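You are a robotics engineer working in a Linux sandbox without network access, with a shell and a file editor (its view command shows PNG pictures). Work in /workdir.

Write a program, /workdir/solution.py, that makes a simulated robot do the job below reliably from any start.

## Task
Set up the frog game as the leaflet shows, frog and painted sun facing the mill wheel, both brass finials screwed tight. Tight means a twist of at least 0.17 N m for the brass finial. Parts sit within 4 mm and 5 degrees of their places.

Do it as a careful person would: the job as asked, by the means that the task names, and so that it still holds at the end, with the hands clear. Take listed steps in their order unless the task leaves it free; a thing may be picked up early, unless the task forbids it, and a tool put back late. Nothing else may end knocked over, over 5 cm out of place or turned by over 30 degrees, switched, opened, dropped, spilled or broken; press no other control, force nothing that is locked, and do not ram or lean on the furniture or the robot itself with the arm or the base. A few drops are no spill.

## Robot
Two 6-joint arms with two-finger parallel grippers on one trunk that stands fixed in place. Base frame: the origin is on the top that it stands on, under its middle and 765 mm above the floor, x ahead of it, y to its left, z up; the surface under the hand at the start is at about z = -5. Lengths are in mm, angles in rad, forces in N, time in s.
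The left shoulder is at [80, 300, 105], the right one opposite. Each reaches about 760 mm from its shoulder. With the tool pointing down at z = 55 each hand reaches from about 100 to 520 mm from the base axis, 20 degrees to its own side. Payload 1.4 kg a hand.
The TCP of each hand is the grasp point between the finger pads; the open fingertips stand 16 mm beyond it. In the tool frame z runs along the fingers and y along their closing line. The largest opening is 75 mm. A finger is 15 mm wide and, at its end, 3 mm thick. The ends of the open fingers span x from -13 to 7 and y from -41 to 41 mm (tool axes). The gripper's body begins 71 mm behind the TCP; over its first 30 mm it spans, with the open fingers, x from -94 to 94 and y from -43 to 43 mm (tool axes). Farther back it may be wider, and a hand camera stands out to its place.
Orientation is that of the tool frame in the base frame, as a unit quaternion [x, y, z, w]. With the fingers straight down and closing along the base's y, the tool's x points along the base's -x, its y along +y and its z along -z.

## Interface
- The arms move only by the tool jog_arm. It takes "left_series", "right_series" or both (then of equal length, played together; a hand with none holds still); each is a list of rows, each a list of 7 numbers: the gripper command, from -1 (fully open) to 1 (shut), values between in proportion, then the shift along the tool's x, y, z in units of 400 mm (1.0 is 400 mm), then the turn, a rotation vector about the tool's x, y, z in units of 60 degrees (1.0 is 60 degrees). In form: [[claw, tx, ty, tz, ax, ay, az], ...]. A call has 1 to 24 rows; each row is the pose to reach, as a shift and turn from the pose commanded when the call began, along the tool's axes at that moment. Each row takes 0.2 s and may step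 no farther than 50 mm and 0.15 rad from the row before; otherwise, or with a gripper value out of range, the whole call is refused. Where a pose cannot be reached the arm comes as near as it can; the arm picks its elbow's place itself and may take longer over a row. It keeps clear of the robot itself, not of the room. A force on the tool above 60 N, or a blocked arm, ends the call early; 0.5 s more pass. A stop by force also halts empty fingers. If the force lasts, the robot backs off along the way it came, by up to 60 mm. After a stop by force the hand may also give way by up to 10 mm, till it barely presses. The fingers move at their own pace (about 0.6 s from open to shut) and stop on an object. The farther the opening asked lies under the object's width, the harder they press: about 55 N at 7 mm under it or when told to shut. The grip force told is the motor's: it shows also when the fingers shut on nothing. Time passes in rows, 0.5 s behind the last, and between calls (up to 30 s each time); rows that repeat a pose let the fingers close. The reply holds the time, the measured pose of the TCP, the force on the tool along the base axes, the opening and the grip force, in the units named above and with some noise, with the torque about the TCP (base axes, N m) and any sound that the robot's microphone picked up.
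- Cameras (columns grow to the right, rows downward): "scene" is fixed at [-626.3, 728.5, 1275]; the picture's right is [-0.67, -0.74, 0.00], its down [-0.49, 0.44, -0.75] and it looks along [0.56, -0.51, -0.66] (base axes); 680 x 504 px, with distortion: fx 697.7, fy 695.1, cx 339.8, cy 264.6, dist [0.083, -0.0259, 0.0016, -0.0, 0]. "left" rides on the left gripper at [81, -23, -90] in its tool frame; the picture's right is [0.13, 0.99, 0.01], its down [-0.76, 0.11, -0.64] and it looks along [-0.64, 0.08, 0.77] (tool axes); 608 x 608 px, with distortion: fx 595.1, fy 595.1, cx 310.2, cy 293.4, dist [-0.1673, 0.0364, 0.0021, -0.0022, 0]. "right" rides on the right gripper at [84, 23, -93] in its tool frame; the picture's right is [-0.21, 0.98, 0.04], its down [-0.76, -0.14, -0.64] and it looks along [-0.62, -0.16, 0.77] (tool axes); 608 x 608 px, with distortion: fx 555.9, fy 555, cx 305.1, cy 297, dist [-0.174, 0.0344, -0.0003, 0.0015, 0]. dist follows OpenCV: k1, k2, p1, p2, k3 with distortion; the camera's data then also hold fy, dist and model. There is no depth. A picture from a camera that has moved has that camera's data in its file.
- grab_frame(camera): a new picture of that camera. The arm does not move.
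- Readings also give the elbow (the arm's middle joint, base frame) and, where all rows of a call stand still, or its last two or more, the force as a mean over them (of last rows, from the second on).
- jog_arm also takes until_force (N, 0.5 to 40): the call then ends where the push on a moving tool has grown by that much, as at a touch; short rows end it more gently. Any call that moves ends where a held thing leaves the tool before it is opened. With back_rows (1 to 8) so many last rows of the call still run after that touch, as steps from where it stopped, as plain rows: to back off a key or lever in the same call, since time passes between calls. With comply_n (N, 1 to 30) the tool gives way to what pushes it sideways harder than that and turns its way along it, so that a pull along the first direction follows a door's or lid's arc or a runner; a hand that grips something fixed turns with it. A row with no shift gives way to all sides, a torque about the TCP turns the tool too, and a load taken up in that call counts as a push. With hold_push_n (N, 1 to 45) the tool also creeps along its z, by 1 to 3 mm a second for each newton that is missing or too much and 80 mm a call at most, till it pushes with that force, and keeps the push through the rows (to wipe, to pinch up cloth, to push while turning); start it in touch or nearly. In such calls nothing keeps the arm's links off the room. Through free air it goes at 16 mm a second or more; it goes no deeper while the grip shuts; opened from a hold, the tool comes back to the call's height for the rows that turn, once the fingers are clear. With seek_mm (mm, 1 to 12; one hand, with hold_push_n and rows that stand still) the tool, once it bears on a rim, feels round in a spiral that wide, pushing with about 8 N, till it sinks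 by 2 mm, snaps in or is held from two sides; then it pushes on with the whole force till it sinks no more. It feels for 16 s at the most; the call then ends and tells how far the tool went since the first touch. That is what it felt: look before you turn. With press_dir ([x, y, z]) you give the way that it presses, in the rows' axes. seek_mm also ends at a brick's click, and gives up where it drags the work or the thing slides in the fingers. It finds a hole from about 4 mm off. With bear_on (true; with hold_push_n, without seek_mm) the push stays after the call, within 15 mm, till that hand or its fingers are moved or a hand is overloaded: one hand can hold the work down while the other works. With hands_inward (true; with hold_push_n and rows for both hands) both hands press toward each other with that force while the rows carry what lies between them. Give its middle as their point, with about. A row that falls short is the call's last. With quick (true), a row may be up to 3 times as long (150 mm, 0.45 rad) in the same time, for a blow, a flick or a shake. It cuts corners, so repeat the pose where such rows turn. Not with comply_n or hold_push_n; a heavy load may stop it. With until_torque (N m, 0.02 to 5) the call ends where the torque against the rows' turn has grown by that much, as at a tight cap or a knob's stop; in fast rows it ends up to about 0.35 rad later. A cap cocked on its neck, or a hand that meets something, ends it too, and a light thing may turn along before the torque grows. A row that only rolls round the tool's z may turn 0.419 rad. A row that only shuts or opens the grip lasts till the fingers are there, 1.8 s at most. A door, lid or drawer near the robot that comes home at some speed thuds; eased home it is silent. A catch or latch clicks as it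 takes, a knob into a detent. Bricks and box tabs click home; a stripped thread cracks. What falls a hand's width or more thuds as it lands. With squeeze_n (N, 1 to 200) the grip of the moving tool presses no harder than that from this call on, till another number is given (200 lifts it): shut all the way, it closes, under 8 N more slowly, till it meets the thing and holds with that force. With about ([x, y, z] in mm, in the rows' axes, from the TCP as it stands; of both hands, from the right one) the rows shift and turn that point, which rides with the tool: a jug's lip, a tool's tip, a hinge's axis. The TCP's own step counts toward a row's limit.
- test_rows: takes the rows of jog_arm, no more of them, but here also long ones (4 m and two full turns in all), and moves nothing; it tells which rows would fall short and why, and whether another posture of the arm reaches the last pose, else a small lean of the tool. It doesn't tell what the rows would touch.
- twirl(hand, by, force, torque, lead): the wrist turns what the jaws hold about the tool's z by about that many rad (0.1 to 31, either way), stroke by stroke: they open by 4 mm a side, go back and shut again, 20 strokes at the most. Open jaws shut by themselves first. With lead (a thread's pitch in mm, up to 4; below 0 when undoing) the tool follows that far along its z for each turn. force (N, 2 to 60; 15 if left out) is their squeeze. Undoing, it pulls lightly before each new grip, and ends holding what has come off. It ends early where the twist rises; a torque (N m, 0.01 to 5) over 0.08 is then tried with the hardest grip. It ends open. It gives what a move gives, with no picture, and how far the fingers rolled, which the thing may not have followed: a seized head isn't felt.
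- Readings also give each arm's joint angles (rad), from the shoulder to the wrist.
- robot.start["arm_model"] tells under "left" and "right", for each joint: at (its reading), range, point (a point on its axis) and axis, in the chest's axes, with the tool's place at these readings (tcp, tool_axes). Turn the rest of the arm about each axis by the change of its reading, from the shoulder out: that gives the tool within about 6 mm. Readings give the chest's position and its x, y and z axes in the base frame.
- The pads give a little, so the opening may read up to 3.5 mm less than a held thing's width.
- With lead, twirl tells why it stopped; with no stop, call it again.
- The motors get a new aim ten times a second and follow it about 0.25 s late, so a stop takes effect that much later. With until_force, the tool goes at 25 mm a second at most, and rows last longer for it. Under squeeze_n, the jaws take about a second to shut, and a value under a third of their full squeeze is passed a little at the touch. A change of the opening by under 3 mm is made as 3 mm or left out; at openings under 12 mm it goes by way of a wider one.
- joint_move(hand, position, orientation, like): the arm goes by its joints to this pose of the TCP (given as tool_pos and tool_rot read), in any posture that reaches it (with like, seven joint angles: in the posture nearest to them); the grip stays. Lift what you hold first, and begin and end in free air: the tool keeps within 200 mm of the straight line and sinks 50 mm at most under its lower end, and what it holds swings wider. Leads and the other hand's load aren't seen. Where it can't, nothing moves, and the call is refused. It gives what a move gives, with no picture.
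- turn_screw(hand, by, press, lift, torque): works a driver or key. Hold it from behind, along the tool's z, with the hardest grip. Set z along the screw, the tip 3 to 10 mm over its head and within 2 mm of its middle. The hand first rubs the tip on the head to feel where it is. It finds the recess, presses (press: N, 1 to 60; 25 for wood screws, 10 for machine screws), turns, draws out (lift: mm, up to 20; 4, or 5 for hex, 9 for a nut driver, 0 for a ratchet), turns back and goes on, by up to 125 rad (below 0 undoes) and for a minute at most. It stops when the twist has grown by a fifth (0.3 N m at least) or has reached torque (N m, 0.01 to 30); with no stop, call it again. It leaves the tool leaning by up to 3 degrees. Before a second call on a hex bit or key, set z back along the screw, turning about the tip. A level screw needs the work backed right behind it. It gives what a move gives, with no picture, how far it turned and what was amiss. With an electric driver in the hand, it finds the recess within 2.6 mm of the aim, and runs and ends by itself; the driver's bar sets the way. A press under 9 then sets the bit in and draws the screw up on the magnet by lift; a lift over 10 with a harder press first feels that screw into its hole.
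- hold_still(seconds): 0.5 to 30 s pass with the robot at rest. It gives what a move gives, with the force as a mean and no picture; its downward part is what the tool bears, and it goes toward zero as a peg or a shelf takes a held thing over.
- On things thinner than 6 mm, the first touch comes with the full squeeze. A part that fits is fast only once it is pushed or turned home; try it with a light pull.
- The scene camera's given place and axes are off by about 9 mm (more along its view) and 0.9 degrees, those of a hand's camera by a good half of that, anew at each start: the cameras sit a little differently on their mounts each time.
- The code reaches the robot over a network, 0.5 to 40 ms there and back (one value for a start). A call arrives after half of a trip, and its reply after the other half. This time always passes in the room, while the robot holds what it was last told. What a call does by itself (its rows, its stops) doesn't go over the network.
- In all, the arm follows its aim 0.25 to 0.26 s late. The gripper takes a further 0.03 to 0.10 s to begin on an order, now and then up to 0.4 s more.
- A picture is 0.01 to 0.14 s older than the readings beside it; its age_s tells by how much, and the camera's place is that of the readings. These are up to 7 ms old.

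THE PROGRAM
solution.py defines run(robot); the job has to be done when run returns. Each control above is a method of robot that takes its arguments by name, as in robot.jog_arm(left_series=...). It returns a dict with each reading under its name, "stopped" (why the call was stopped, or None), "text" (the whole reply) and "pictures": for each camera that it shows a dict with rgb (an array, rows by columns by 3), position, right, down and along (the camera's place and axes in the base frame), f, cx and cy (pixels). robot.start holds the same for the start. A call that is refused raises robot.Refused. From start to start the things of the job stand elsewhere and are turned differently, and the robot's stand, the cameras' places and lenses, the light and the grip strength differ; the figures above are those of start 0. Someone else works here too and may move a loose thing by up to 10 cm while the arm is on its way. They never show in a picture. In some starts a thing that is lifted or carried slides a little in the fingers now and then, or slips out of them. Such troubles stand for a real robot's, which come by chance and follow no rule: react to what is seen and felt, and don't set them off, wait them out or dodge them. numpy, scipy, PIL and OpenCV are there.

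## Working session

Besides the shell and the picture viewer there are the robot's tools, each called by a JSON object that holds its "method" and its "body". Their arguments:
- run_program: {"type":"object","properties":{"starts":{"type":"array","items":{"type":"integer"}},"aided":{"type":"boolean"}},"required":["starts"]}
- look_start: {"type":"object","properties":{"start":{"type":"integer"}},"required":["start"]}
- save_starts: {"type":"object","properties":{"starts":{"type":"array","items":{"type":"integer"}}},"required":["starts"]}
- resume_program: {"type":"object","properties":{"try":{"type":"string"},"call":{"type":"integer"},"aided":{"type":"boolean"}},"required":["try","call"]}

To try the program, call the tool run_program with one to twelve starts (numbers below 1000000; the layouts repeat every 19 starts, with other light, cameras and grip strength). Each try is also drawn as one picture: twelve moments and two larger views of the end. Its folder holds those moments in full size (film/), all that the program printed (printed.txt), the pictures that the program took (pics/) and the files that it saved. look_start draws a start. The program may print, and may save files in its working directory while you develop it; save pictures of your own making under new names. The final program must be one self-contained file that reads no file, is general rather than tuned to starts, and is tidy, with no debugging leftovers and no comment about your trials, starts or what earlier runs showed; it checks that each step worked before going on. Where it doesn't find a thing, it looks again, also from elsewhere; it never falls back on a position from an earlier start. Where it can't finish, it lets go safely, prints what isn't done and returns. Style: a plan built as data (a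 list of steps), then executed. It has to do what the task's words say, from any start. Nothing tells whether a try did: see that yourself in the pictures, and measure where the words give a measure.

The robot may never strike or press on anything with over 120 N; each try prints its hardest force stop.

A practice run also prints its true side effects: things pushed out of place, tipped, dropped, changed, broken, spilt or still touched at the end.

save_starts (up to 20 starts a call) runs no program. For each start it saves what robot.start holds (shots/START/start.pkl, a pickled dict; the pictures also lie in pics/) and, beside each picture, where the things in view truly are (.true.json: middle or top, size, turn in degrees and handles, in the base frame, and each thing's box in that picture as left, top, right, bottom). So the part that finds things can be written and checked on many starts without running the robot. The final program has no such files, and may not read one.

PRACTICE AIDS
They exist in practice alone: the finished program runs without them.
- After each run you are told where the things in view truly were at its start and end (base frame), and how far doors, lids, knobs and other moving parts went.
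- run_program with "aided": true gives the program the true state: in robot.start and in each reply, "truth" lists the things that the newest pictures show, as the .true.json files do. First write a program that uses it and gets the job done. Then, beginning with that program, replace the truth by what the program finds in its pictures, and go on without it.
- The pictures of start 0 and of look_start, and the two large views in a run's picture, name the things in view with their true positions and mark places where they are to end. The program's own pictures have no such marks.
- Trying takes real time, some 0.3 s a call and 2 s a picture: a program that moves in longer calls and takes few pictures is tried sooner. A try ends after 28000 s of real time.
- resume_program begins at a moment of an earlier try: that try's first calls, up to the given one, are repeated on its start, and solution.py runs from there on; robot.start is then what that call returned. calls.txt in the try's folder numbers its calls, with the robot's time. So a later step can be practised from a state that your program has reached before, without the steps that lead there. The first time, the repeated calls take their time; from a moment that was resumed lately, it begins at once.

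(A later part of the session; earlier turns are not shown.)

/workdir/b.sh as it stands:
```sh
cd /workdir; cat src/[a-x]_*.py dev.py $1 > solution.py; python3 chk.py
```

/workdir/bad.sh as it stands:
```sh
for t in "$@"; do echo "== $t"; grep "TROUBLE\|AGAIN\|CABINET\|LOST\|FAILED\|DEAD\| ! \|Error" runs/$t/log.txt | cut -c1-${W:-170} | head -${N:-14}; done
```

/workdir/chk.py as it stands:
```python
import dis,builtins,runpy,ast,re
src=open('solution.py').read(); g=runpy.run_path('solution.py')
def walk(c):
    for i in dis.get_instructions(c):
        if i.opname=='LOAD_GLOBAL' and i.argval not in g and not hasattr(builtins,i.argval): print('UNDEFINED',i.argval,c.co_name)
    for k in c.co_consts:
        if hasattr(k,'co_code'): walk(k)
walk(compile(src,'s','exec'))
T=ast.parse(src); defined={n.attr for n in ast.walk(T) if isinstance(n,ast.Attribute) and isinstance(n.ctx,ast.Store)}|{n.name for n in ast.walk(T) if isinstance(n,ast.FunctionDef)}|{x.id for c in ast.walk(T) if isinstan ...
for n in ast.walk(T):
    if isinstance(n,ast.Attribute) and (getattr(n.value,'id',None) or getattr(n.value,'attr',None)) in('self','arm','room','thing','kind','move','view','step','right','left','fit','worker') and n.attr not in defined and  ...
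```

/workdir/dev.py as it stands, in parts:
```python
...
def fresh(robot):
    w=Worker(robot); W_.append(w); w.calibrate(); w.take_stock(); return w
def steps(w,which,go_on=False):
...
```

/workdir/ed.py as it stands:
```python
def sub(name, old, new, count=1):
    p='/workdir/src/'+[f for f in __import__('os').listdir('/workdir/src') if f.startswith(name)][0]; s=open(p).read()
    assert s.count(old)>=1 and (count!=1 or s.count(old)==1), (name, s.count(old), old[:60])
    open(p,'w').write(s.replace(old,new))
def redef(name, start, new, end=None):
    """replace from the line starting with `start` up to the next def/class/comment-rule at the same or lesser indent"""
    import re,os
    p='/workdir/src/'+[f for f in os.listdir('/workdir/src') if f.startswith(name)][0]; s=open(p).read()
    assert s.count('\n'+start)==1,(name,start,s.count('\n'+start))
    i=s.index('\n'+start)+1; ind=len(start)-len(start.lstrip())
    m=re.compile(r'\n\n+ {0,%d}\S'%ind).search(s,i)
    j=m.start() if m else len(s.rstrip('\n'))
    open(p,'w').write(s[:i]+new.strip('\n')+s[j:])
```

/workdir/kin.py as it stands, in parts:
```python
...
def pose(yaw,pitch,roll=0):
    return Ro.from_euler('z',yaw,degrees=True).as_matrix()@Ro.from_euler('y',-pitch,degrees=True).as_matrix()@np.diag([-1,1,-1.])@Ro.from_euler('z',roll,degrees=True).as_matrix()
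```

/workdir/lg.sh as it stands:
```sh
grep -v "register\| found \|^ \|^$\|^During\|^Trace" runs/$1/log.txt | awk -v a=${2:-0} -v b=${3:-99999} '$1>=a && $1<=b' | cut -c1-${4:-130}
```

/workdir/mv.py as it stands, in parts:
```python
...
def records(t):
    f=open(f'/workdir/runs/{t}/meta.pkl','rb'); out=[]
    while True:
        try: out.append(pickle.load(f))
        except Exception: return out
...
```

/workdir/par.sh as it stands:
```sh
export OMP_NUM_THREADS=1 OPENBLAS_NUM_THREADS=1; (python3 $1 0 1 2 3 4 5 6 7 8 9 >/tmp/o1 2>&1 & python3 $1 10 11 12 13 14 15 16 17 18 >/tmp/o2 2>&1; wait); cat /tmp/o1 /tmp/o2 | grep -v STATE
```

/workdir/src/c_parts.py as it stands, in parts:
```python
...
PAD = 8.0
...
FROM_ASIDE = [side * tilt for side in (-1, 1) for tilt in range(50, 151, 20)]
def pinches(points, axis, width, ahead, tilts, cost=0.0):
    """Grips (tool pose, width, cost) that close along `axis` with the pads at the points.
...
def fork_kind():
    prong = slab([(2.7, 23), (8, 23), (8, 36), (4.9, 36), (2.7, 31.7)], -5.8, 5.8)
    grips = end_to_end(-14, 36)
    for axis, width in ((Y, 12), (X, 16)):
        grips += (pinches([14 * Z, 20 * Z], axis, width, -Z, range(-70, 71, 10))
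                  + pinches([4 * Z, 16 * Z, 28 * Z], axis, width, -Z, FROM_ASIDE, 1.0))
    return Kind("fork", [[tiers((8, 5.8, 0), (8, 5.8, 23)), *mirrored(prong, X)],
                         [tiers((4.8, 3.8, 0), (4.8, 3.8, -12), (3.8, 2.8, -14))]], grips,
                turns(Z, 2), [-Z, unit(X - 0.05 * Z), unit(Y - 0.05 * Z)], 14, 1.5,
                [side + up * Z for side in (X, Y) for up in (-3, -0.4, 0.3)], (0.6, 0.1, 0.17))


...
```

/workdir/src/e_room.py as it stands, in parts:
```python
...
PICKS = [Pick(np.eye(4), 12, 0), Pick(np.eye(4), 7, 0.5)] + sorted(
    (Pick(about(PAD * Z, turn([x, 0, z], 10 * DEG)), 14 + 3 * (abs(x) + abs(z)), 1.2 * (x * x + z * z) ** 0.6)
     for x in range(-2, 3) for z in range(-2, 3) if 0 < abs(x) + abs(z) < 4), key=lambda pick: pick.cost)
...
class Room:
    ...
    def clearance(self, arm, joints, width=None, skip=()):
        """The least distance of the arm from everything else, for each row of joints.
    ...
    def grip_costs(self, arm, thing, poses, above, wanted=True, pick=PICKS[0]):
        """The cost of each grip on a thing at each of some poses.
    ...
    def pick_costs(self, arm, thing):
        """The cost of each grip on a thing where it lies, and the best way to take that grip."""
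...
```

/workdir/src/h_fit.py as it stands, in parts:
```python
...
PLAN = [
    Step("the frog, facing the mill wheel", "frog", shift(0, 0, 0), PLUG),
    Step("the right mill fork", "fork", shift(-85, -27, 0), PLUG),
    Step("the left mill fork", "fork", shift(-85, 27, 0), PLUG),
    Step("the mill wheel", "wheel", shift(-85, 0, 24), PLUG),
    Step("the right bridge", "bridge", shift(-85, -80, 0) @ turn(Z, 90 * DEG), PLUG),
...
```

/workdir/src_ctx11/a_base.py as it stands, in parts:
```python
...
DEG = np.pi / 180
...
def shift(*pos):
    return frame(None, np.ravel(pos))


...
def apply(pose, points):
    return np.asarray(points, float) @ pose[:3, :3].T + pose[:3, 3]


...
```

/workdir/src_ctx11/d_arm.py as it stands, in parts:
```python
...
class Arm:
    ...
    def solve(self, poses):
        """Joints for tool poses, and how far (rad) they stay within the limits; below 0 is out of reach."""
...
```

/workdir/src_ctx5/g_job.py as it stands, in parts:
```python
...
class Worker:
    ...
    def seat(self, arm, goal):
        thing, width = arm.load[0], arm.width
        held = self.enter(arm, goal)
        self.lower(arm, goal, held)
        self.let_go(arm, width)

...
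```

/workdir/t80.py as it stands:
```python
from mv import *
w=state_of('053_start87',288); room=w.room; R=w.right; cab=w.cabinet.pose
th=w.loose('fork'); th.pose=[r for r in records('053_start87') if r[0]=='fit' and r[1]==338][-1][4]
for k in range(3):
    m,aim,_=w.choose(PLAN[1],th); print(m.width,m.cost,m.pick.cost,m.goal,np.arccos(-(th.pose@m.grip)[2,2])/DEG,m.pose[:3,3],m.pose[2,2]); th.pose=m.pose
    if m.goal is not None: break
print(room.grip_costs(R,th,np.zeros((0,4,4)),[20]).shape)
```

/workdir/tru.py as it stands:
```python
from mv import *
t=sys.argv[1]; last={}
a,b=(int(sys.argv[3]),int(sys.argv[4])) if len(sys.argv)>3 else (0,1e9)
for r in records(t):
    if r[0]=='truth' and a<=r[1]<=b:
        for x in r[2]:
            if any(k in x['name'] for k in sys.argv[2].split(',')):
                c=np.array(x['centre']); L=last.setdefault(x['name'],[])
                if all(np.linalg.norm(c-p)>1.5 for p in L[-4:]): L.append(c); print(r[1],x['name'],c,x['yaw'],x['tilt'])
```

```bash
cd /workdir && sh lg.sh 043_start32 218 330 110 | grep -v "locate\|hover" | head -30; cat >> t80.py <<'E'
th.pose=[r for r in records('053_start87') if r[0]=='fit' and r[1]==338][-1][4]
K=th.kind; c,p=room.pick_costs(R,th)
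for k in np.argsort(c)[:6]:
    T=th.pose@K.grips[k]@PICKS[p[k]].skew; print(c[k],K.widths[k],apply(K.grips[k],PAD*Z),PICKS[p[k]].cost,np.arccos(-T[2,2])/DEG,[room.clearance(R,R.solve(T@shift(0,0,-b))[0],K.widths[k]+PICKS[p[k]].spare,[th]) for b in (0,18,36)])
for st in PLAN[1:3]:
    last=room.grip_costs(R,th,np.array([cab@st.seat@t for t in K.twins]),[K.rise]).min(0)
    for W in (12,16): print(W,[(round(np.arccos(-K.grips[k][2,2])/DEG),round(last[k],1)) for k in np.flatnonzero((K.widths==W)&np.isfinite(last)&(K.grips[:,2,2]>-.8))][:20])
E
python3 t80.py | tail -10
```

```text
218 ! stopped in row 4 (right hand): the held thing left the tool; the commanded pose is now the []
218 LOST the fork has slipped out of the fingers
243 survey 9 1345 [47.0 0.0 0.0 0.0]
292 survey 20 691 [154.0 26.0 12.0 1.0]
3.026188701348102 16 [ 0.  0. 16.] 0 6.1202743714459205 [array([0.25]), array([8.51]), array([9.61])]
3.133122436168846 16 [0. 0. 4.] 0.5 16.804598002144825 [array([0.79]), array([3.59]), array([4.61])]
4.420180324189383 16 [0. 0. 4.] 1.2 15.244712972782159 [array([0.21]), array([12.45]), array([15.95])]
6.309260689996601 16 [ 0.  0. 28.] 1.8188598798124775 5.978975021659425 [array([-0.46]), array([1.8]), array([3.26])]
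6.392656405755536 16 [ 0.  0. 16.] 3.1518333652845203 18.438977079253956 [array([0.49]), array([0.66]), array([0.84])]
9.554150481873297 16 [0. 0. 4.] 3.1518333652845203 22.49858924326698 [array([-1.23]), array([7.61]), array([18.05])]
12 [(70, np.float64(1.0)), (60, np.float64(0.3)), (50, np.float64(0.3)), (40, np.float64(0.2)), (40, np.float64(0.2)), (50, np.float64(0.3)), (60, np.float64(0.3)), (70, np.float64(1.0)), (70, np.float64(0.7)), (60, np.float64(0.3)), (50, np.float64(0.2)), (40, np.float64(0.2)), (40, np.float64(0.2)), (50, np.float64(0.2)), (60, np.float64(0.3)), (70, np.float64(0.7)), (50, np.float64(0.2)), (70, np.float64(0.9)), (50, np.float64(0.2)), (70, np.float64(0.9))]
16 [(50, np.float64(1.2)), (40, np.float64(3.9)), (40, np.float64(0.4)), (40, np.float64(0.4)), (40, np.float64(3.9)), (50, np.float64(1.2)), (50, np.float64(1.2)), (40, np.float64(0.4)), (40, np.float64(0.4)), (40, np.float64(0.4)), (40, np.float64(0.4)), (50, np.float64(1.2)), (50, np.float64(1.2)), (50, np.float64(1.2)), (50, np.float64(1.4)), (50, np.float64(1.4))]
12 [(70, np.float64(0.6)), (60, np.float64(0.3)), (50, np.float64(0.2)), (40, np.float64(0.2)), (40, np.float64(0.2)), (50, np.float64(0.2)), (60, np.float64(0.3)), (70, np.float64(0.6)), (70, np.float64(0.4)), (60, np.float64(0.2)), (50, np.float64(0.2)), (40, np.float64(0.2)), (40, np.float64(0.2)), (50, np.float64(0.2)), (60, np.float64(0.2)), (70, np.float64(0.4)), (50, np.float64(0.2)), (70, np.float64(0.5)), (50, np.float64(0.2)), (70, np.float64(0.5))]
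16 [(40, np.float64(3.8)), (40, np.float64(0.3)), (40, np.float64(0.3)), (40, np.float64(3.8)), (40, np.float64(0.3)), (40, np.float64(0.2)), (40, np.float64(0.2)), (40, np.float64(0.3)), (50, np.float64(0.3)), (50, np.float64(0.3))]
```

```bash
cd /workdir && python3 - <<'E'
from ed import *
sub('c','''        grips += (pinches([14 * Z, 20 * Z], axis, width, -Z, range(-70, 71, 10))
                  + pinches([4 * Z, 16 * Z, 28 * Z], axis, width, -Z, FROM_ASIDE, 1.0))''','''        shallow = [z * Z + off * np.cross(axis, Z) for z in (5, 16, 27) for off in (-2, 2)]
        grips += (pinches([14 * Z, 20 * Z], axis, width, -Z, range(-70, 71, 10))
                  + pinches(shallow, axis, width, -Z, FROM_ASIDE, 0.6))''')
E
python3 t80.py | head -10 | cut -c1-150;  sh par.sh t79.py | cut -d' ' -f3,4 | tr '\n' ' '
```

```text
16 9.212919627908967 0.5 None 16.804598002144825 [   9.28 -587.92   -1.83] 2.220446049250313e-16
16 4.163532179315192 0 None 39.99999999999999 [ 118.75 -579.      6.37] 0.9999999999999998
12 0.45186690465199697 0 0 10.000000000000085 [ 342.22 -238.16   54.37] 1.0
(0, 456)
2.346858086902861 16 [ 0. -2. 16.] 0 6.1202743714459205 [array([1.35]), array([7.94]), array([9.03])]
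2.3528951757794454 16 [ 0. -2.  5.] 0 6.1202743714459205 [array([1.]), array([12.09]), array([18.78])]
2.8898019562967123 16 [ 0. -2.  5.] 0.5 16.804598002144825 [array([0.34]), array([3.92]), array([4.18])]
2.9876943534720555 16 [ 0.  2. 16.] 0.5 6.1202743714459205 [array([0.53]), array([9.61]), array([11.09])]
4.588436910302873 16 [0. 2. 5.] 0.5 6.1202743714459205 [array([-0.88]), array([9.96]), array([20.84])]
4.732432352258639 16 [ 0. -2. 27.] 1.8188598798124775 5.978975021659425 [array([0.66]), array([2.12]), array([3.57])]
for:311111 for:222113 for:121221 for:112222 for:232142 for:111212 for:211210 for:122212 for:012201 for:211111 for:121111 for:122121 for:211112 for:211112 for:122122 for:111221 for:211212 for:122111 for:211122 for:111111 for:510012 for:222212 for:001212 for:221224 for:111211 for:122111 for:232111 for:211111 for:212211 for:111112 for:221211 for:212122 for:111122 for:221322 for:102312 for:221222 for:213102 for:214221 
```

```bash
cd /workdir && cat > ex13.py <<'E'
def main(robot):
    steps(fresh(robot),range(13))
E
sh b.sh ex13.py; df -h /workdir | tail -1; du -sh runs
```

```text
ATTR? min 1356
ATTR? min 991
ATTR? clip 1357
/dev/vda        252G  9.8G   72G  13% /
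7.6G	runs
```

{"method": "run_program", "body": {"starts": [90,87,110,113,95,96,97,98], "aided": true}}

```text
start 90: the program ran to its end; ended at 2603 s after 1304 calls; force stops 0; side effects: none; picture: runs/054_start90/film.png
truly, at the start (base frame, mm): frog game cabinet middle [357.0, -353.0, 30.0], turned -102.0 degrees; grooved post middle [247.0, -134.0, 77.0], turned 163.0 degrees; side fence middle [341.0, -32.0, 63.0], turned -102.0 degrees; mill fork middle [243.0, -522.0, 34.0], turned -102.0 degrees; arched bridge middle [15.0, -672.0, 12.0], turned -35.0 degrees; grooved post middle [384.0, -164.0, 77.0], turned 164.0 degrees; side fence middle [328.0, -90.0, 63.0], turned -102.0 degrees; mill fork middle [254.0, -563.0, 33.0], turned 67.0 degrees; arched bridge middle [148.0, -713.0, 16.0], turned 145.0 degrees; sun panel middle [354.0, 27.0, 76.0], turned -12.0 degrees; mill wheel middle [280.0, -620.0, 23.0], turned -154.0 degrees; brass frog middle [-7.0, -485.0, 20.0], turned 167.0 degrees; brass finial middle [381.0, -557.0, 24.0], turned -134.0 degrees; brass finial middle [275.0, -690.0, 24.0], turned -53.0 degrees; crown capper middle [456.0, 348.0, 184.0], turned -12.0 degrees; capper bell middle [452.0, 333.0, 264.0], slid to -0.0 (shut 0.0, open 20.0)
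truly, at the end (base frame, mm): frog game cabinet middle [358.0, -352.0, 30.0], turned -102.0 degrees; grooved post middle [438.0, -498.0, 101.0], turned 76.0 degrees; side fence middle [405.0, -234.0, 102.0], turned -102.0 degrees; mill fork middle [269.0, -360.0, 72.0], turned -102.0 degrees; arched bridge middle [292.0, -256.0, 73.0], turned 78.0 degrees; grooved post middle [492.0, -254.0, 101.0], turned 166.0 degrees; side fence middle [351.0, -478.0, 102.0], turned -102.0 degrees; mill fork middle [281.0, -308.0, 72.0], turned 78.0 degrees; arched bridge middle [257.0, -412.0, 73.0], turned -103.0 degrees; sun panel middle [465.0, -376.0, 123.0], turned -102.0 degrees; mill wheel middle [275.0, -333.0, 84.0], turned 78.0 degrees; brass frog middle [355.0, -352.0, 80.0], turned -102.0 degrees; brass finial middle [438.0, -498.0, 177.0], turned 175.0 degrees; brass finial middle [492.0, -254.0, 177.0], turned 63.0 degrees; capper bell middle [452.0, 333.0, 264.0], slid to -0.0 (shut 0.0, open 20.0); crown capper middle [456.0, 348.0, 184.0], turned -12.0 degrees
truly, parts that move: capper bell slides from 0 (shut) to 20 (open) mm: -0 at the start, -0 to -0 on the way, -0 at the end; capper lever turns from -80 (shut) to 20 (open) degrees: -80 at the start, -80 to -80 on the way, -80 at the end
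review []

start 87: the program ran to its end; ended at 2525 s after 1292 calls; force stops 0; side effects: none; picture: runs/054_start87/film.png
truly, at the start (base frame, mm): frog game cabinet middle [424.0, -223.0, 21.0], turned -90.0 degrees; grooved post middle [263.0, -29.0, 69.0], turned 9.0 degrees; side fence middle [324.0, 95.0, 55.0], turned -86.0 degrees; mill fork middle [360.0, -429.0, 25.0], turned -88.0 degrees; arched bridge middle [161.0, -589.0, 15.0], turned 88.0 degrees; grooved post middle [403.0, -20.0, 69.0], turned 90.0 degrees; side fence middle [328.0, 35.0, 55.0], turned -86.0 degrees; mill fork middle [362.0, -511.0, 24.0], turned -7.0 degrees; arched bridge middle [307.0, -439.0, 7.0], turned -91.0 degrees; sun panel middle [331.0, 147.0, 65.0], turned 178.0 degrees; mill wheel middle [485.0, -604.0, 15.0], turned -96.0 degrees; brass frog middle [356.0, -573.0, 33.0], turned -106.0 degrees; brass finial middle [502.0, -424.0, 15.0], turned -60.0 degrees; brass finial middle [225.0, -403.0, 15.0], turned -132.0 degrees; unsealed sauce bottle middle [554.0, 317.0, 97.0], turned -55.0 degrees; crown capper middle [378.0, 482.0, 175.0], turned 0.0 degrees
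truly, at the end (base frame, mm): frog game cabinet middle [425.0, -223.0, 21.0], turned -90.0 degrees; grooved post middle [534.0, -348.0, 93.0], turned -91.0 degrees; side fence middle [446.0, -98.0, 94.0], turned -90.0 degrees; mill fork middle [340.0, -249.0, 63.0], turned -90.0 degrees; arched bridge middle [340.0, -143.0, 65.0], turned -90.0 degrees; grooved post middle [535.0, -98.0, 93.0], turned 89.0 degrees; side fence middle [445.0, -347.0, 94.0], turned -90.0 degrees; mill fork middle [340.0, -195.0, 63.0], turned 90.0 degrees; arched bridge middle [340.0, -302.0, 65.0], turned 90.0 degrees; sun panel middle [535.0, -223.0, 115.0], turned -90.0 degrees; mill wheel middle [341.0, -222.0, 76.0], turned -90.0 degrees; brass frog middle [422.0, -223.0, 72.0], turned -90.0 degrees; brass finial middle [535.0, -98.0, 168.0], turned -79.0 degrees; brass finial middle [534.0, -348.0, 168.0], turned -46.0 degrees; frog board middle [352.0, -519.0, 7.0], turned -89.0 degrees; fence board middle [316.0, 51.0, 10.0], turned -75.0 degrees
truly, parts that move: capper bell slides from 0 (shut) to 20 (open) mm: -0 at the start, -0 to -0 on the way, -0 at the end
review []

start 110: the program ran to its end; ended at 2600 s after 1319 calls; force stops 0; side effects: none; picture: runs/054_start110/film.png
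truly, at the start (base frame, mm): frog game cabinet middle [449.0, -294.0, 23.0], turned -86.0 degrees; grooved post middle [257.0, -77.0, 70.0], turned 94.0 degrees; side fence middle [318.0, 47.0, 56.0], turned -86.0 degrees; mill fork middle [386.0, -488.0, 27.0], turned -86.0 degrees; arched bridge middle [248.0, -648.0, 25.0], turned -73.0 degrees; grooved post middle [396.0, -68.0, 70.0], turned 94.0 degrees; side fence middle [322.0, -12.0, 56.0], turned -86.0 degrees; mill fork middle [390.0, -548.0, 27.0], turned -86.0 degrees; arched bridge middle [530.0, -506.0, 9.0], turned -105.0 degrees; sun panel middle [315.0, 107.0, 69.0], turned -176.0 degrees; mill wheel middle [476.0, -634.0, 16.0], turned 103.0 degrees; brass frog middle [321.0, -516.0, 34.0], turned 107.0 degrees; brass finial middle [268.0, -433.0, 8.0], turned 63.0 degrees; brass finial middle [444.0, -465.0, 17.0], turned 36.0 degrees; unsealed sauce bottle middle [522.0, 270.0, 99.0], turned -40.0 degrees; crown capper middle [351.0, 407.0, 177.0], turned 4.0 degrees
truly, at the end (base frame, mm): frog game cabinet middle [450.0, -294.0, 23.0], turned -87.0 degrees; grooved post middle [567.0, -412.0, 94.0], turned 2.0 degrees; side fence middle [463.0, -167.0, 95.0], turned -86.0 degrees; mill fork middle [367.0, -326.0, 65.0], turned -86.0 degrees; arched bridge middle [369.0, -378.0, 66.0], turned -87.0 degrees; grooved post middle [552.0, -162.0, 94.0], turned 93.0 degrees; side fence middle [478.0, -417.0, 95.0], turned -86.0 degrees; mill fork middle [363.0, -272.0, 65.0], turned -86.0 degrees; arched bridge middle [360.0, -219.0, 66.0], turned 94.0 degrees; sun panel middle [559.0, -288.0, 116.0], turned -86.0 degrees; mill wheel middle [365.0, -299.0, 77.0], turned -87.0 degrees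; brass frog middle [447.0, -294.0, 73.0], turned -87.0 degrees; brass finial middle [567.0, -412.0, 170.0], turned 43.0 degrees; brass finial middle [552.0, -162.0, 170.0], turned -16.0 degrees; capper bell middle [352.0, 392.0, 257.0], slid to -0.0 (shut 0.0, open 20.0); crown capper middle [351.0, 407.0, 177.0], turned 4.0 degrees
truly, parts that move: capper bell slides from 0 (shut) to 20 (open) mm: -0 at the start, -0 to -0 on the way, -0 at the end; capper lever turns from -80 (shut) to 20 (open) degrees: -80 at the start, -80 to -80 on the way, -80 at the end
review []

start 113: the program ran to its end; ended at 2736 s after 1410 calls; force stops 0; side effects: none; picture: runs/054_start113/film.png
truly, at the start (base frame, mm): frog game cabinet middle [455.0, -252.0, 30.0], turned -85.0 degrees; grooved post middle [268.0, -50.0, 77.0], turned -85.0 degrees; side fence middle [327.0, 76.0, 63.0], turned -85.0 degrees; mill fork middle [429.0, -445.0, 33.0], turned 81.0 degrees; arched bridge middle [225.0, -605.0, 13.0], turned 171.0 degrees; grooved post middle [408.0, -37.0, 77.0], turned 95.0 degrees; side fence middle [332.0, 16.0, 63.0], turned -85.0 degrees; mill fork middle [408.0, -519.0, 34.0], turned -85.0 degrees; arched bridge middle [349.0, -545.0, 16.0], turned -12.0 degrees; sun panel middle [322.0, 136.0, 76.0], turned -175.0 degrees; mill wheel middle [400.0, -646.0, 24.0], turned 69.0 degrees; brass frog middle [566.0, -575.0, 41.0], turned 5.0 degrees; brass finial middle [350.0, -471.0, 24.0], turned 3.0 degrees; brass finial middle [294.0, -442.0, 24.0], turned 154.0 degrees; unsealed sauce bottle middle [533.0, 349.0, 106.0], turned 20.0 degrees; crown capper middle [342.0, 447.0, 184.0], turned 5.0 degrees
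truly, at the end (base frame, mm): frog game cabinet middle [455.0, -252.0, 30.0], turned -85.0 degrees; grooved post middle [574.0, -367.0, 101.0], turned -175.0 degrees; side fence middle [465.0, -125.0, 102.0], turned -85.0 degrees; mill fork middle [372.0, -285.0, 72.0], turned 95.0 degrees; arched bridge middle [364.0, -179.0, 73.0], turned 95.0 degrees; grooved post middle [554.0, -118.0, 101.0], turned 93.0 degrees; side fence middle [486.0, -374.0, 102.0], turned -85.0 degrees; mill fork middle [368.0, -231.0, 72.0], turned -85.0 degrees; arched bridge middle [377.0, -338.0, 73.0], turned -85.0 degrees; sun panel middle [564.0, -243.0, 123.0], turned -85.0 degrees; mill wheel middle [370.0, -259.0, 85.0], turned 95.0 degrees; brass frog middle [452.0, -252.0, 80.0], turned -86.0 degrees; brass finial middle [554.0, -118.0, 177.0], turned -5.0 degrees; brass finial middle [574.0, -367.0, 177.0], turned 128.0 degrees; frog board middle [400.0, -550.0, 15.0], turned -85.0 degrees; fence board middle [324.0, 45.0, 18.0], turned -84.0 degrees
truly, parts that move: capper bell slides from 0 (shut) to 20 (open) mm: -0 at the start, -0 to -0 on the way, -0 at the end
review []

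start 95: the program ran to its end; ended at 4051 s after 1955 calls; force stops 0; side effects: none; picture: runs/054_start95/film.png
truly, at the start (base frame, mm): frog game cabinet middle [431.0, -191.0, 26.0], turned -88.0 degrees; grooved post middle [227.0, -6.0, 73.0], turned 93.0 degrees; side fence middle [289.0, 118.0, 59.0], turned -86.0 degrees; mill fork middle [364.0, -384.0, 30.0], turned -88.0 degrees; arched bridge middle [200.0, -593.0, 9.0], turned -137.0 degrees; grooved post middle [367.0, 3.0, 73.0], turned 94.0 degrees; side fence middle [293.0, 58.0, 59.0], turned -86.0 degrees; mill fork middle [358.0, -420.0, 29.0], turned 8.0 degrees; arched bridge middle [337.0, -570.0, 12.0], turned 53.0 degrees; sun panel middle [295.0, 172.0, 70.0], turned -171.0 degrees; mill wheel middle [505.0, -529.0, 20.0], turned -81.0 degrees; brass frog middle [258.0, -418.0, 38.0], turned 92.0 degrees; brass finial middle [513.0, -435.0, 20.0], turned 106.0 degrees; brass finial middle [231.0, -364.0, 20.0], turned 125.0 degrees; unsealed sauce bottle middle [527.0, 358.0, 102.0], turned 55.0 degrees; frog board middle [357.0, -474.0, 11.0], turned -88.0 degrees
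truly, at the end (base frame, mm): frog game cabinet middle [431.0, -191.0, 26.0], turned -88.0 degrees; grooved post middle [546.0, -311.0, 97.0], turned 2.0 degrees; side fence middle [386.0, 188.0, 91.0], turned -58.0 degrees; mill fork middle [347.0, -221.0, 68.0], turned 92.0 degrees; arched bridge middle [350.0, -275.0, 69.0], turned 93.0 degrees; grooved post middle [536.0, -61.0, 97.0], turned 92.0 degrees; side fence middle [418.0, 137.0, 93.0], turned -58.0 degrees; mill fork middle [345.0, -168.0, 68.0], turned 92.0 degrees; arched bridge middle [343.0, -115.0, 69.0], turned 93.0 degrees; sun panel middle [541.0, -186.0, 119.0], turned -88.0 degrees; mill wheel middle [347.0, -195.0, 81.0], turned 92.0 degrees; brass frog middle [428.0, -191.0, 76.0], turned -88.0 degrees; brass finial middle [513.0, -435.0, 20.0], turned 106.0 degrees; brass finial middle [231.0, -364.0, 20.0], turned 125.0 degrees; frog board middle [358.0, -474.0, 11.0], turned -88.0 degrees; unsealed sauce bottle middle [527.0, 358.0, 102.0], turned 55.0 degrees
truly, parts that move: capper bell slides from 0 (shut) to 20 (open) mm: -0 at the start, -0 to -0 on the way, -0 at the end
FAILED 9 a fence is not to be found

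start 96: the program ran to its end; ended at 2710 s after 1342 calls; force stops 0; side effects: none; picture: runs/054_start96/film.png
truly, at the start (base frame, mm): frog game cabinet middle [439.0, -249.0, 31.0], turned -98.0 degrees; grooved post middle [267.0, -34.0, 78.0], turned 88.0 degrees; side fence middle [340.0, 84.0, 64.0], turned -92.0 degrees; mill fork middle [380.0, -435.0, 34.0], turned 88.0 degrees; arched bridge middle [214.0, -658.0, 17.0], turned 60.0 degrees; grooved post middle [407.0, -38.0, 78.0], turned 88.0 degrees; side fence middle [338.0, 24.0, 64.0], turned -92.0 degrees; mill fork middle [367.0, -517.0, 35.0], turned 180.0 degrees; arched bridge middle [476.0, -636.0, 17.0], turned -3.0 degrees; sun panel middle [342.0, 144.0, 77.0], turned 178.0 degrees; mill wheel middle [345.0, -660.0, 25.0], turned 146.0 degrees; brass frog middle [513.0, -569.0, 42.0], turned -38.0 degrees; brass finial middle [358.0, -570.0, 25.0], turned -170.0 degrees; brass finial middle [407.0, -501.0, 25.0], turned 26.0 degrees; crown capper middle [387.0, 438.0, 185.0], turned 0.0 degrees; unsealed sauce bottle middle [567.0, 286.0, 107.0], turned -26.0 degrees
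truly, at the end (base frame, mm): frog game cabinet middle [439.0, -249.0, 31.0], turned -98.0 degrees; grooved post middle [531.0, -388.0, 102.0], turned -9.0 degrees; side fence middle [476.0, -128.0, 103.0], turned -98.0 degrees; mill fork middle [351.0, -265.0, 73.0], turned 82.0 degrees; arched bridge middle [344.0, -317.0, 74.0], turned 82.0 degrees; grooved post middle [565.0, -140.0, 102.0], turned 81.0 degrees; side fence middle [442.0, -376.0, 103.0], turned -98.0 degrees; mill fork middle [359.0, -211.0, 73.0], turned -98.0 degrees; arched bridge middle [366.0, -158.0, 74.0], turned 82.0 degrees; sun panel middle [548.0, -265.0, 124.0], turned -98.0 degrees; mill wheel middle [355.0, -238.0, 86.0], turned -98.0 degrees; brass frog middle [436.0, -249.0, 81.0], turned -97.0 degrees; brass finial middle [565.0, -140.0, 178.0], turned -158.0 degrees; brass finial middle [531.0, -388.0, 178.0], turned 1.0 degrees; capper bell middle [387.0, 423.0, 265.0], slid to -0.0 (shut 0.0, open 20.0); crown capper middle [387.0, 438.0, 185.0], turned 0.0 degrees
truly, parts that move: capper bell slides from 0 (shut) to 20 (open) mm: -0 at the start, -0 to -0 on the way, -0 at the end
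review []

start 97: the program ran to its end; ended at 2719 s after 1468 calls; force stops 0; side effects: none; picture: runs/054_start97/film.png
truly, at the start (base frame, mm): frog game cabinet middle [472.0, -211.0, 27.0], turned -85.0 degrees; grooved post middle [302.0, -34.0, 74.0], turned 95.0 degrees; side fence middle [362.0, 91.0, 60.0], turned -85.0 degrees; mill fork middle [412.0, -407.0, 31.0], turned -85.0 degrees; arched bridge middle [224.0, -601.0, 20.0], turned -71.0 degrees; grooved post middle [442.0, -23.0, 74.0], turned 8.0 degrees; side fence middle [367.0, 31.0, 60.0], turned -85.0 degrees; mill fork middle [395.0, -474.0, 30.0], turned -166.0 degrees; arched bridge middle [350.0, -611.0, 13.0], turned -15.0 degrees; sun panel middle [358.0, 151.0, 73.0], turned 5.0 degrees; mill wheel middle [470.0, -469.0, 21.0], turned 95.0 degrees; brass frog middle [364.0, -430.0, 38.0], turned 103.0 degrees; brass finial middle [514.0, -530.0, 21.0], turned 124.0 degrees; brass finial middle [538.0, -433.0, 21.0], turned -150.0 degrees; unsealed sauce bottle middle [593.0, 288.0, 103.0], turned 53.0 degrees; crown capper middle [361.0, 487.0, 181.0], turned 5.0 degrees
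truly, at the end (base frame, mm): frog game cabinet middle [472.0, -211.0, 27.0], turned -85.0 degrees; grooved post middle [591.0, -327.0, 98.0], turned 94.0 degrees; side fence middle [482.0, -85.0, 99.0], turned -85.0 degrees; mill fork middle [389.0, -245.0, 69.0], turned -85.0 degrees; arched bridge middle [380.0, -138.0, 70.0], turned 94.0 degrees; grooved post middle [571.0, -78.0, 98.0], turned 5.0 degrees; side fence middle [502.0, -334.0, 99.0], turned -85.0 degrees; mill fork middle [385.0, -191.0, 69.0], turned -85.0 degrees; arched bridge middle [393.0, -298.0, 70.0], turned 94.0 degrees; sun panel middle [581.0, -203.0, 120.0], turned -85.0 degrees; mill wheel middle [387.0, -216.0, 82.0], turned 95.0 degrees; brass frog middle [469.0, -211.0, 77.0], turned -86.0 degrees; brass finial middle [571.0, -78.0, 174.0], turned -113.0 degrees; brass finial middle [591.0, -327.0, 174.0], turned 167.0 degrees; capper bell middle [363.0, 472.0, 261.0], slid to -0.0 (shut 0.0, open 20.0); crown capper middle [361.0, 487.0, 181.0], turned 5.0 degrees
truly, parts that move: capper bell slides from 0 (shut) to 20 (open) mm: -0 at the start, -0 to -0 on the way, -0 at the end; capper lever turns from -80 (shut) to 20 (open) degrees: -80 at the start, -80 to -80 on the way, -80 at the end
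review []

start 98: the program ran to its end; ended at 2509 s after 1254 calls; force stops 0; side effects: none; picture: runs/054_start98/film.png
truly, at the start (base frame, mm): frog game cabinet middle [400.0, -336.0, 27.0], turned -96.0 degrees; grooved post middle [272.0, -115.0, 75.0], turned -171.0 degrees; side fence middle [334.0, 9.0, 61.0], turned -86.0 degrees; mill fork middle [306.0, -518.0, 31.0], turned -96.0 degrees; arched bridge middle [122.0, -645.0, 13.0], turned 54.0 degrees; grooved post middle [412.0, -106.0, 75.0], turned 94.0 degrees; side fence middle [338.0, -50.0, 61.0], turned -86.0 degrees; mill fork middle [275.0, -563.0, 30.0], turned -74.0 degrees; arched bridge middle [223.0, -541.0, 31.0], turned 68.0 degrees; sun panel middle [330.0, 69.0, 74.0], turned 4.0 degrees; mill wheel middle [419.0, -655.0, 21.0], turned 159.0 degrees; brass frog middle [206.0, -457.0, 30.0], turned 46.0 degrees; brass finial middle [485.0, -570.0, 10.0], turned 85.0 degrees; brass finial middle [284.0, -691.0, 21.0], turned -104.0 degrees; crown capper middle [415.0, 371.0, 181.0], turned -5.0 degrees; frog board middle [287.0, -606.0, 13.0], turned -96.0 degrees
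truly, at the end (base frame, mm): frog game cabinet middle [400.0, -336.0, 27.0], turned -96.0 degrees; grooved post middle [497.0, -471.0, 99.0], turned 174.0 degrees; side fence middle [433.0, -213.0, 100.0], turned -96.0 degrees; mill fork middle [313.0, -354.0, 69.0], turned -96.0 degrees; arched bridge middle [323.0, -248.0, 71.0], turned 84.0 degrees; grooved post middle [522.0, -222.0, 99.0], turned 84.0 degrees; side fence middle [408.0, -462.0, 100.0], turned -95.0 degrees; mill fork middle [318.0, -300.0, 69.0], turned -96.0 degrees; arched bridge middle [307.0, -407.0, 71.0], turned -96.0 degrees; sun panel middle [509.0, -347.0, 121.0], turned -95.0 degrees; mill wheel middle [316.0, -327.0, 82.0], turned 84.0 degrees; brass frog middle [397.0, -336.0, 78.0], turned -96.0 degrees; brass finial middle [522.0, -222.0, 174.0], turned 41.0 degrees; brass finial middle [497.0, -471.0, 174.0], turned -68.0 degrees; capper bell middle [414.0, 357.0, 262.0], slid to -0.0 (shut 0.0, open 20.0); crown capper middle [415.0, 371.0, 181.0], turned -5.0 degrees
truly, parts that move: capper bell slides from 0 (shut) to 20 (open) mm: -0 at the start, -0 to -0 on the way, -0 at the end; capper lever turns from -80 (shut) to 20 (open) degrees: -79.9 at the start, -79.9 to -79.9 on the way, -79.9 at the end
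review []
```

```bash
cd /workdir; N=12 sh bad.sh 054_start95; python3 tru.py 054_start95 'fence,panel,basket' 0 2000 | head -40; grep "##" runs/054_start95/log.txt | tail -8
```

```text
== 054_start95
704 LOST the fence is not where it was
836 TROUBLE a fence is not to be found
969 TROUBLE a fence is not to be found
1095 TROUBLE a fence is not to be found
1236 LOST the fence is not where it was
1334 TROUBLE a fence is not to be found
1429 TROUBLE a fence is not to be found
1532 LOST the fence is not where it was
1633 TROUBLE a fence is not to be found
1744 TROUBLE a fence is not to be found
1849 TROUBLE a fence is not to be found
1954 TROUBLE a fence is not to be found
7 side fence [289. 118.  59.] -86.0 0
7 side fence [293.  58.  59.] -86.0 0
7 sun panel [295. 172.  70.] -171.0 2
10 fence board [291.  88.  14.] -86.0 0
656 side fence [386. 188.  91.] -58.0 12
656 side fence [418. 137.  93.] -58.0 12
656 sun panel [ 499. -186.  232.] -88.0 27
656 fence board [412. 164.  48.] -58.0 11
666 sun panel [ 515. -189.  221.] -88.0 25
669 sun panel [ 514. -187.  222.] -87.0 25
677 sun panel [ 513. -187.  224.] -88.0 25
694 sun panel [ 541. -186.  119.] -88.0 0
552 ## held
585 ## step 7 post
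603 ## held
629 ## step 8 panel
651 ## held
683 ## mouths
695 ## step 9 fence
1954 ## end
```

View /workdir/runs/054_start95/film.png

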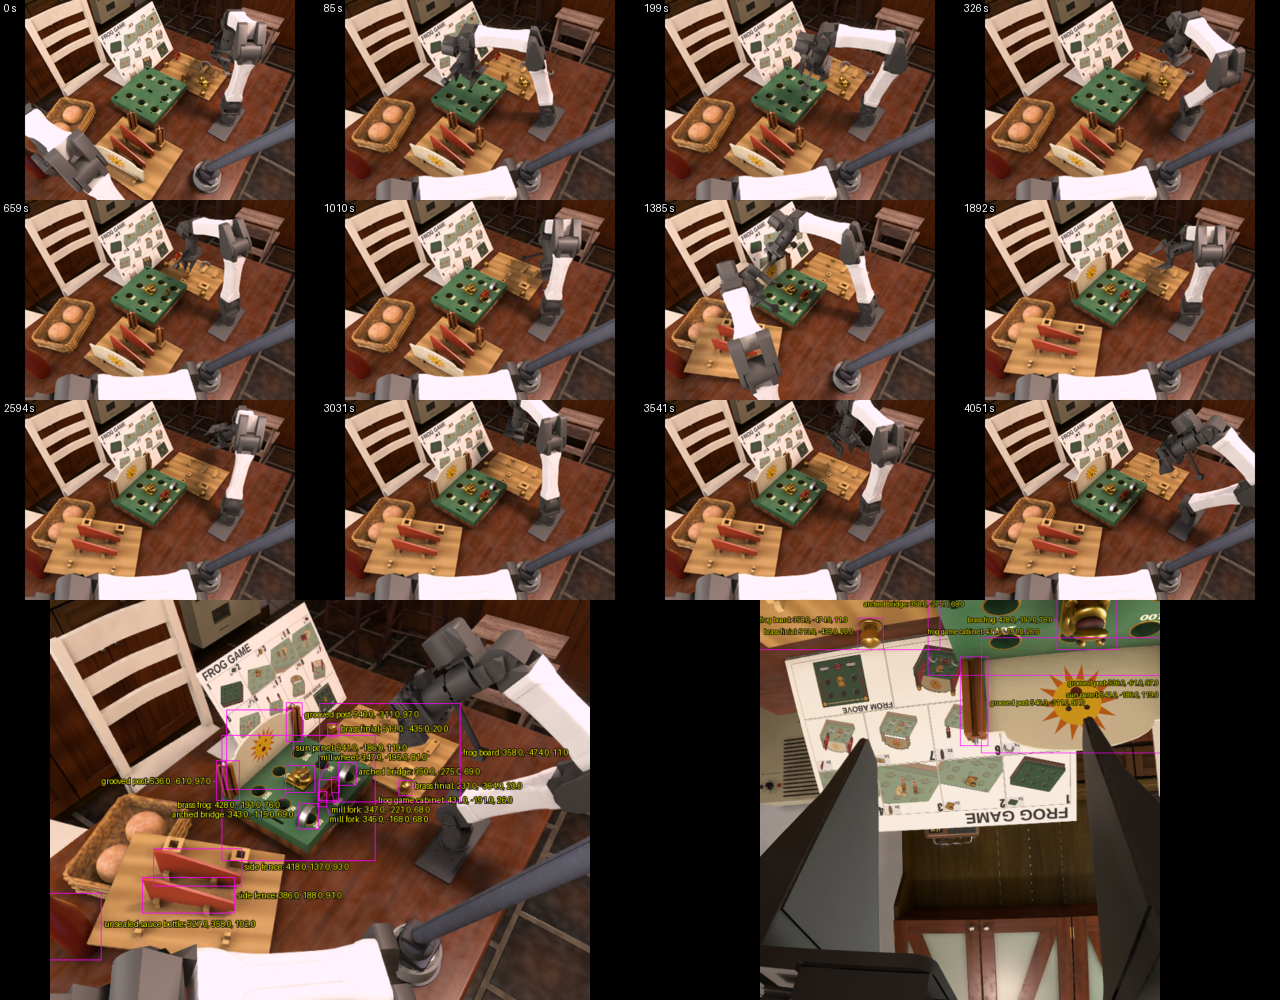

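```bash
cd /workdir && sh lg.sh 054_start95 629 660 150; for t in runs/04[3-9]_* runs/05*; do n=$(basename $t | sed 's/.*start//; s/[^0-9].*//'); if [ -f $t/log.txt ] && grep -q "take panel" $t/log.txt; then echo "$(basename $t) L$((n%19)) $(grep -A9 "take panel" $t/log.txt | grep "shut\|lift\|unwed\|weight" | head -6 | cut -d' ' -f2- | tr -s ' \n' ' ')"; fi; done | sort -k2,2V | cut -c1-200
```

```text
629  sits post l 0.85 502 True [0.7 -0.4 0.6] [0.3 0.5 1.0]
629 ## step 8 panel
639  examine panel 0.80 1211.44 (0.30 0.00) 0.89
639  move 4 4.09 1.20 the panel, its sun facing the mill wheel
643  take panel 6 0.87 207.23 [-0.4 1.0 -0.4]
645   shut 7.10 [-0.5 -1.8 -0.5]
646   lift 0 [-2.7 -10.4 -14.9]
648   lift 0.50 [-2.4 -8.3 -11.5]
650   lift 1.50 [-1.8 -6.9 -6.4]
651   weight 1.80 5.40
651 ## held
658   cabinet (0.33 0.00) (1.03 0.00) [6.0 6.0]
659    locate 3 [0.1, 0.1, 1.5] 0.82 1290 [0.1 -0.4 -0.0] [0.2 0.4 -0.1] 1.85
043_start38 L0  shut 5.00 [0.9 -0.4 -0.8] lift 0 [-5.2 -0.1 -12.8] lift 0.50 [-0.9 0.4 1.1] weight 0.58 5.00 
053_start76 L0  shut 5.20 [0.4 -0.7 -1.9] lift 0 [-6.0 1.7 -17.4] lift 0.50 [-1.1 0.7 -2.4] weight 1.21 5.20 
054_start95 L0  shut 7.10 [-0.5 -1.8 -0.5] lift 0 [-2.7 -10.4 -14.9] lift 0.50 [-2.4 -8.3 -11.5] lift 1.50 [-1.8 -6.9 -6.4] weight 1.80 5.40 
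050_start58 L1  shut 5.50 [2.3 0.0 -1.3] lift 0 [-0.8 -0.5 -1.4] weight 0.74 5.50 
054_start96 L1  shut 6.10 [0.1 -0.9 0.4] lift 0 [-1.0 -1.8 -2.7] weight 1.13 5.50 
050_start59 L2  shut 5.60 [1.3 -1.0 -1.9] lift 0 [-1.5 -0.9 -4.6] weight 1.03 5.60 
054_start97 L2  shut 5.30 [0.1 -1.0 -1.9] lift 0 [-1.3 0.2 -4.9] weight 0.99 5.30 
050_start60 L3  shut 5.30 [0.0 0.5 -1.6] lift 0 [-1.4 -0.4 -2.8] weight 0.56 5.30 
054_start98 L3  shut 5.30 [-0.8 -1.1 -1.2] lift 0 [-2.2 -1.6 -0.5] weight 0.84 5.30 
053_start80 L4  shut 5.30 [0.4 0.9 -0.2] lift 0 [-0.9 -2.5 -1.4] weight 0.95 5.30 
047_start43 L5  shut 6.60 [-1.0 -1.5 -0.8] lift 0 [-1.0 -1.1 -6.3] weight 0.88 5.50 
053_start81 L5  shut 5.20 [0.3 0.2 -1.1] lift 0 [-1.1 -1.2 -2.6] weight 0.82 5.20 
043_start25 L6  shut 5.60 [-0.6 -1.1 -1.0] lift 0 [-1.2 0.1 -3.0] weight 1.11 4.90 
050_start63 L6  shut 5.20 [-0.3 0.1 -1.1] lift 0 [-1.6 -0.3 -1.3] weight 0.91 5.20 
050_start64 L7  shut 5.50 [-0.5 -0.2 -0.5] lift 0 [-1.4 -1.2 -4.0] weight 0.51 5.50 
043_start27 L8  shut 5.30 [1.5 0.6 -0.6] lift 0 [-1.8 -1.5 -4.0] weight 1.12 5.30 
050_start65 L8  shut 5.40 [0.5 1.2 0.2] lift 0 [-1.5 -1.7 -4.7] weight 0.33 5.40 
043_start28 L9  shut 5.20 [-2.8 -1.8 -0.8] lift 0 [-0.9 -0.7 -2.4] weight 0.59 5.20 
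053_start85 L9  shut 5.30 [1.4 0.9 -0.4] lift 0 [-1.8 -1.8 -2.6] weight 1.17 5.30 
050_start67 L10  shut 5.40 [1.8 0.0 -2.4] lift 0 [-1.2 -0.6 -2.6] weight 1.10 5.40 
043_start30 L11  shut 5.40 [2.3 1.0 -1.1] lift 0 [-1.3 1.0 -14.6] shut 5.40 [2.1 -0.5 0.6] lift 0 [-2.1 1.7 -15.0] shut 7.60 [1.7 0.7 -1.1] lift 0 [-1.2 -8.0 -14.5] 
047_start49 L11  shut 5.50 [2.3 -0.2 -3.4] unwedged 5.84 [-0.0 0.8 2.0] [0.2 -0.3 -0.3] lift 0 [-1.3 0.4 -7.2] lift 0.50 [-1.2 0.9 -5.6] weight 0.89 5.50 
054_start87 L11  shut 8.10 [-0.3 0.4 -1.4] unwedged 5.71 [-2.7 -15.5 -12.6] [-4.6 0.6 -1.0] lift 0 [-1.5 -0.5 -6.9] weight 1.56 5.40 
047_start50 L12  shut 5.40 [0.4 -0.7 0.1] lift 0 [-1.1 -1.8 -2.7] weight 0.80 5.40 
053_start88 L12  shut 5.20 [2.5 -0.7 -2.9] lift 0 [-0.8 -1.5 -2.0] weight 0.59 5.20 
050_start70 L13  shut 5.20 [-0.4 -0.9 -0.1] lift 0 [-1.2 -0.7 -1.8] weight 1.47 5.20 
054_start90 L14  shut 5.30 [0.6 0.7 -0.8] lift 0 [-1.6 -1.2 -1.6] weight 0.56 5.30 
047_start53 L15  shut 5.10 [0.3 0.0 -1.7] lift 0 [-0.9 -0.2 -2.2] weight 0.05 5.10 
054_start110 L15  shut 5.00 [0.7 -1.0 1.0] lift 0 [-0.6 0.5 -0.8] weight 0.94 5.00 
043_start35 L16  shut 5.40 [-2.6 -0.1 -1.7] lift 0 [-1.6 -1.2 -3.7] weight 0.57 5.40 
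053_start92 L16  shut 5.40 [-0.2 -0.0 -0.6] lift 0 [-1.9 -1.8 -5.6] weight 0.40 5.40 
047_start55 L17  shut 5.90 [0.7 1.3 -0.2] lift 0 [-1.4 -1.7 -4.7] weight 0.54 5.30 
053_start93 L17  shut 5.80 [0.9 0.1 -0.6] lift 0 [-0.6 -0.3 -2.1] weight 1.65 5.10 
047_start56 L18  shut 5.20 [-0.4 -0.6 -0.5] lift 0 [-1.3 -0.2 -3.7] weight 1.26 5.20 
054_start113 L18  shut 5.40 [-0.2 -0.2 -1.2] lift 0 [-2.1 -1.1 -3.6] weight 1.17 5.40 
```

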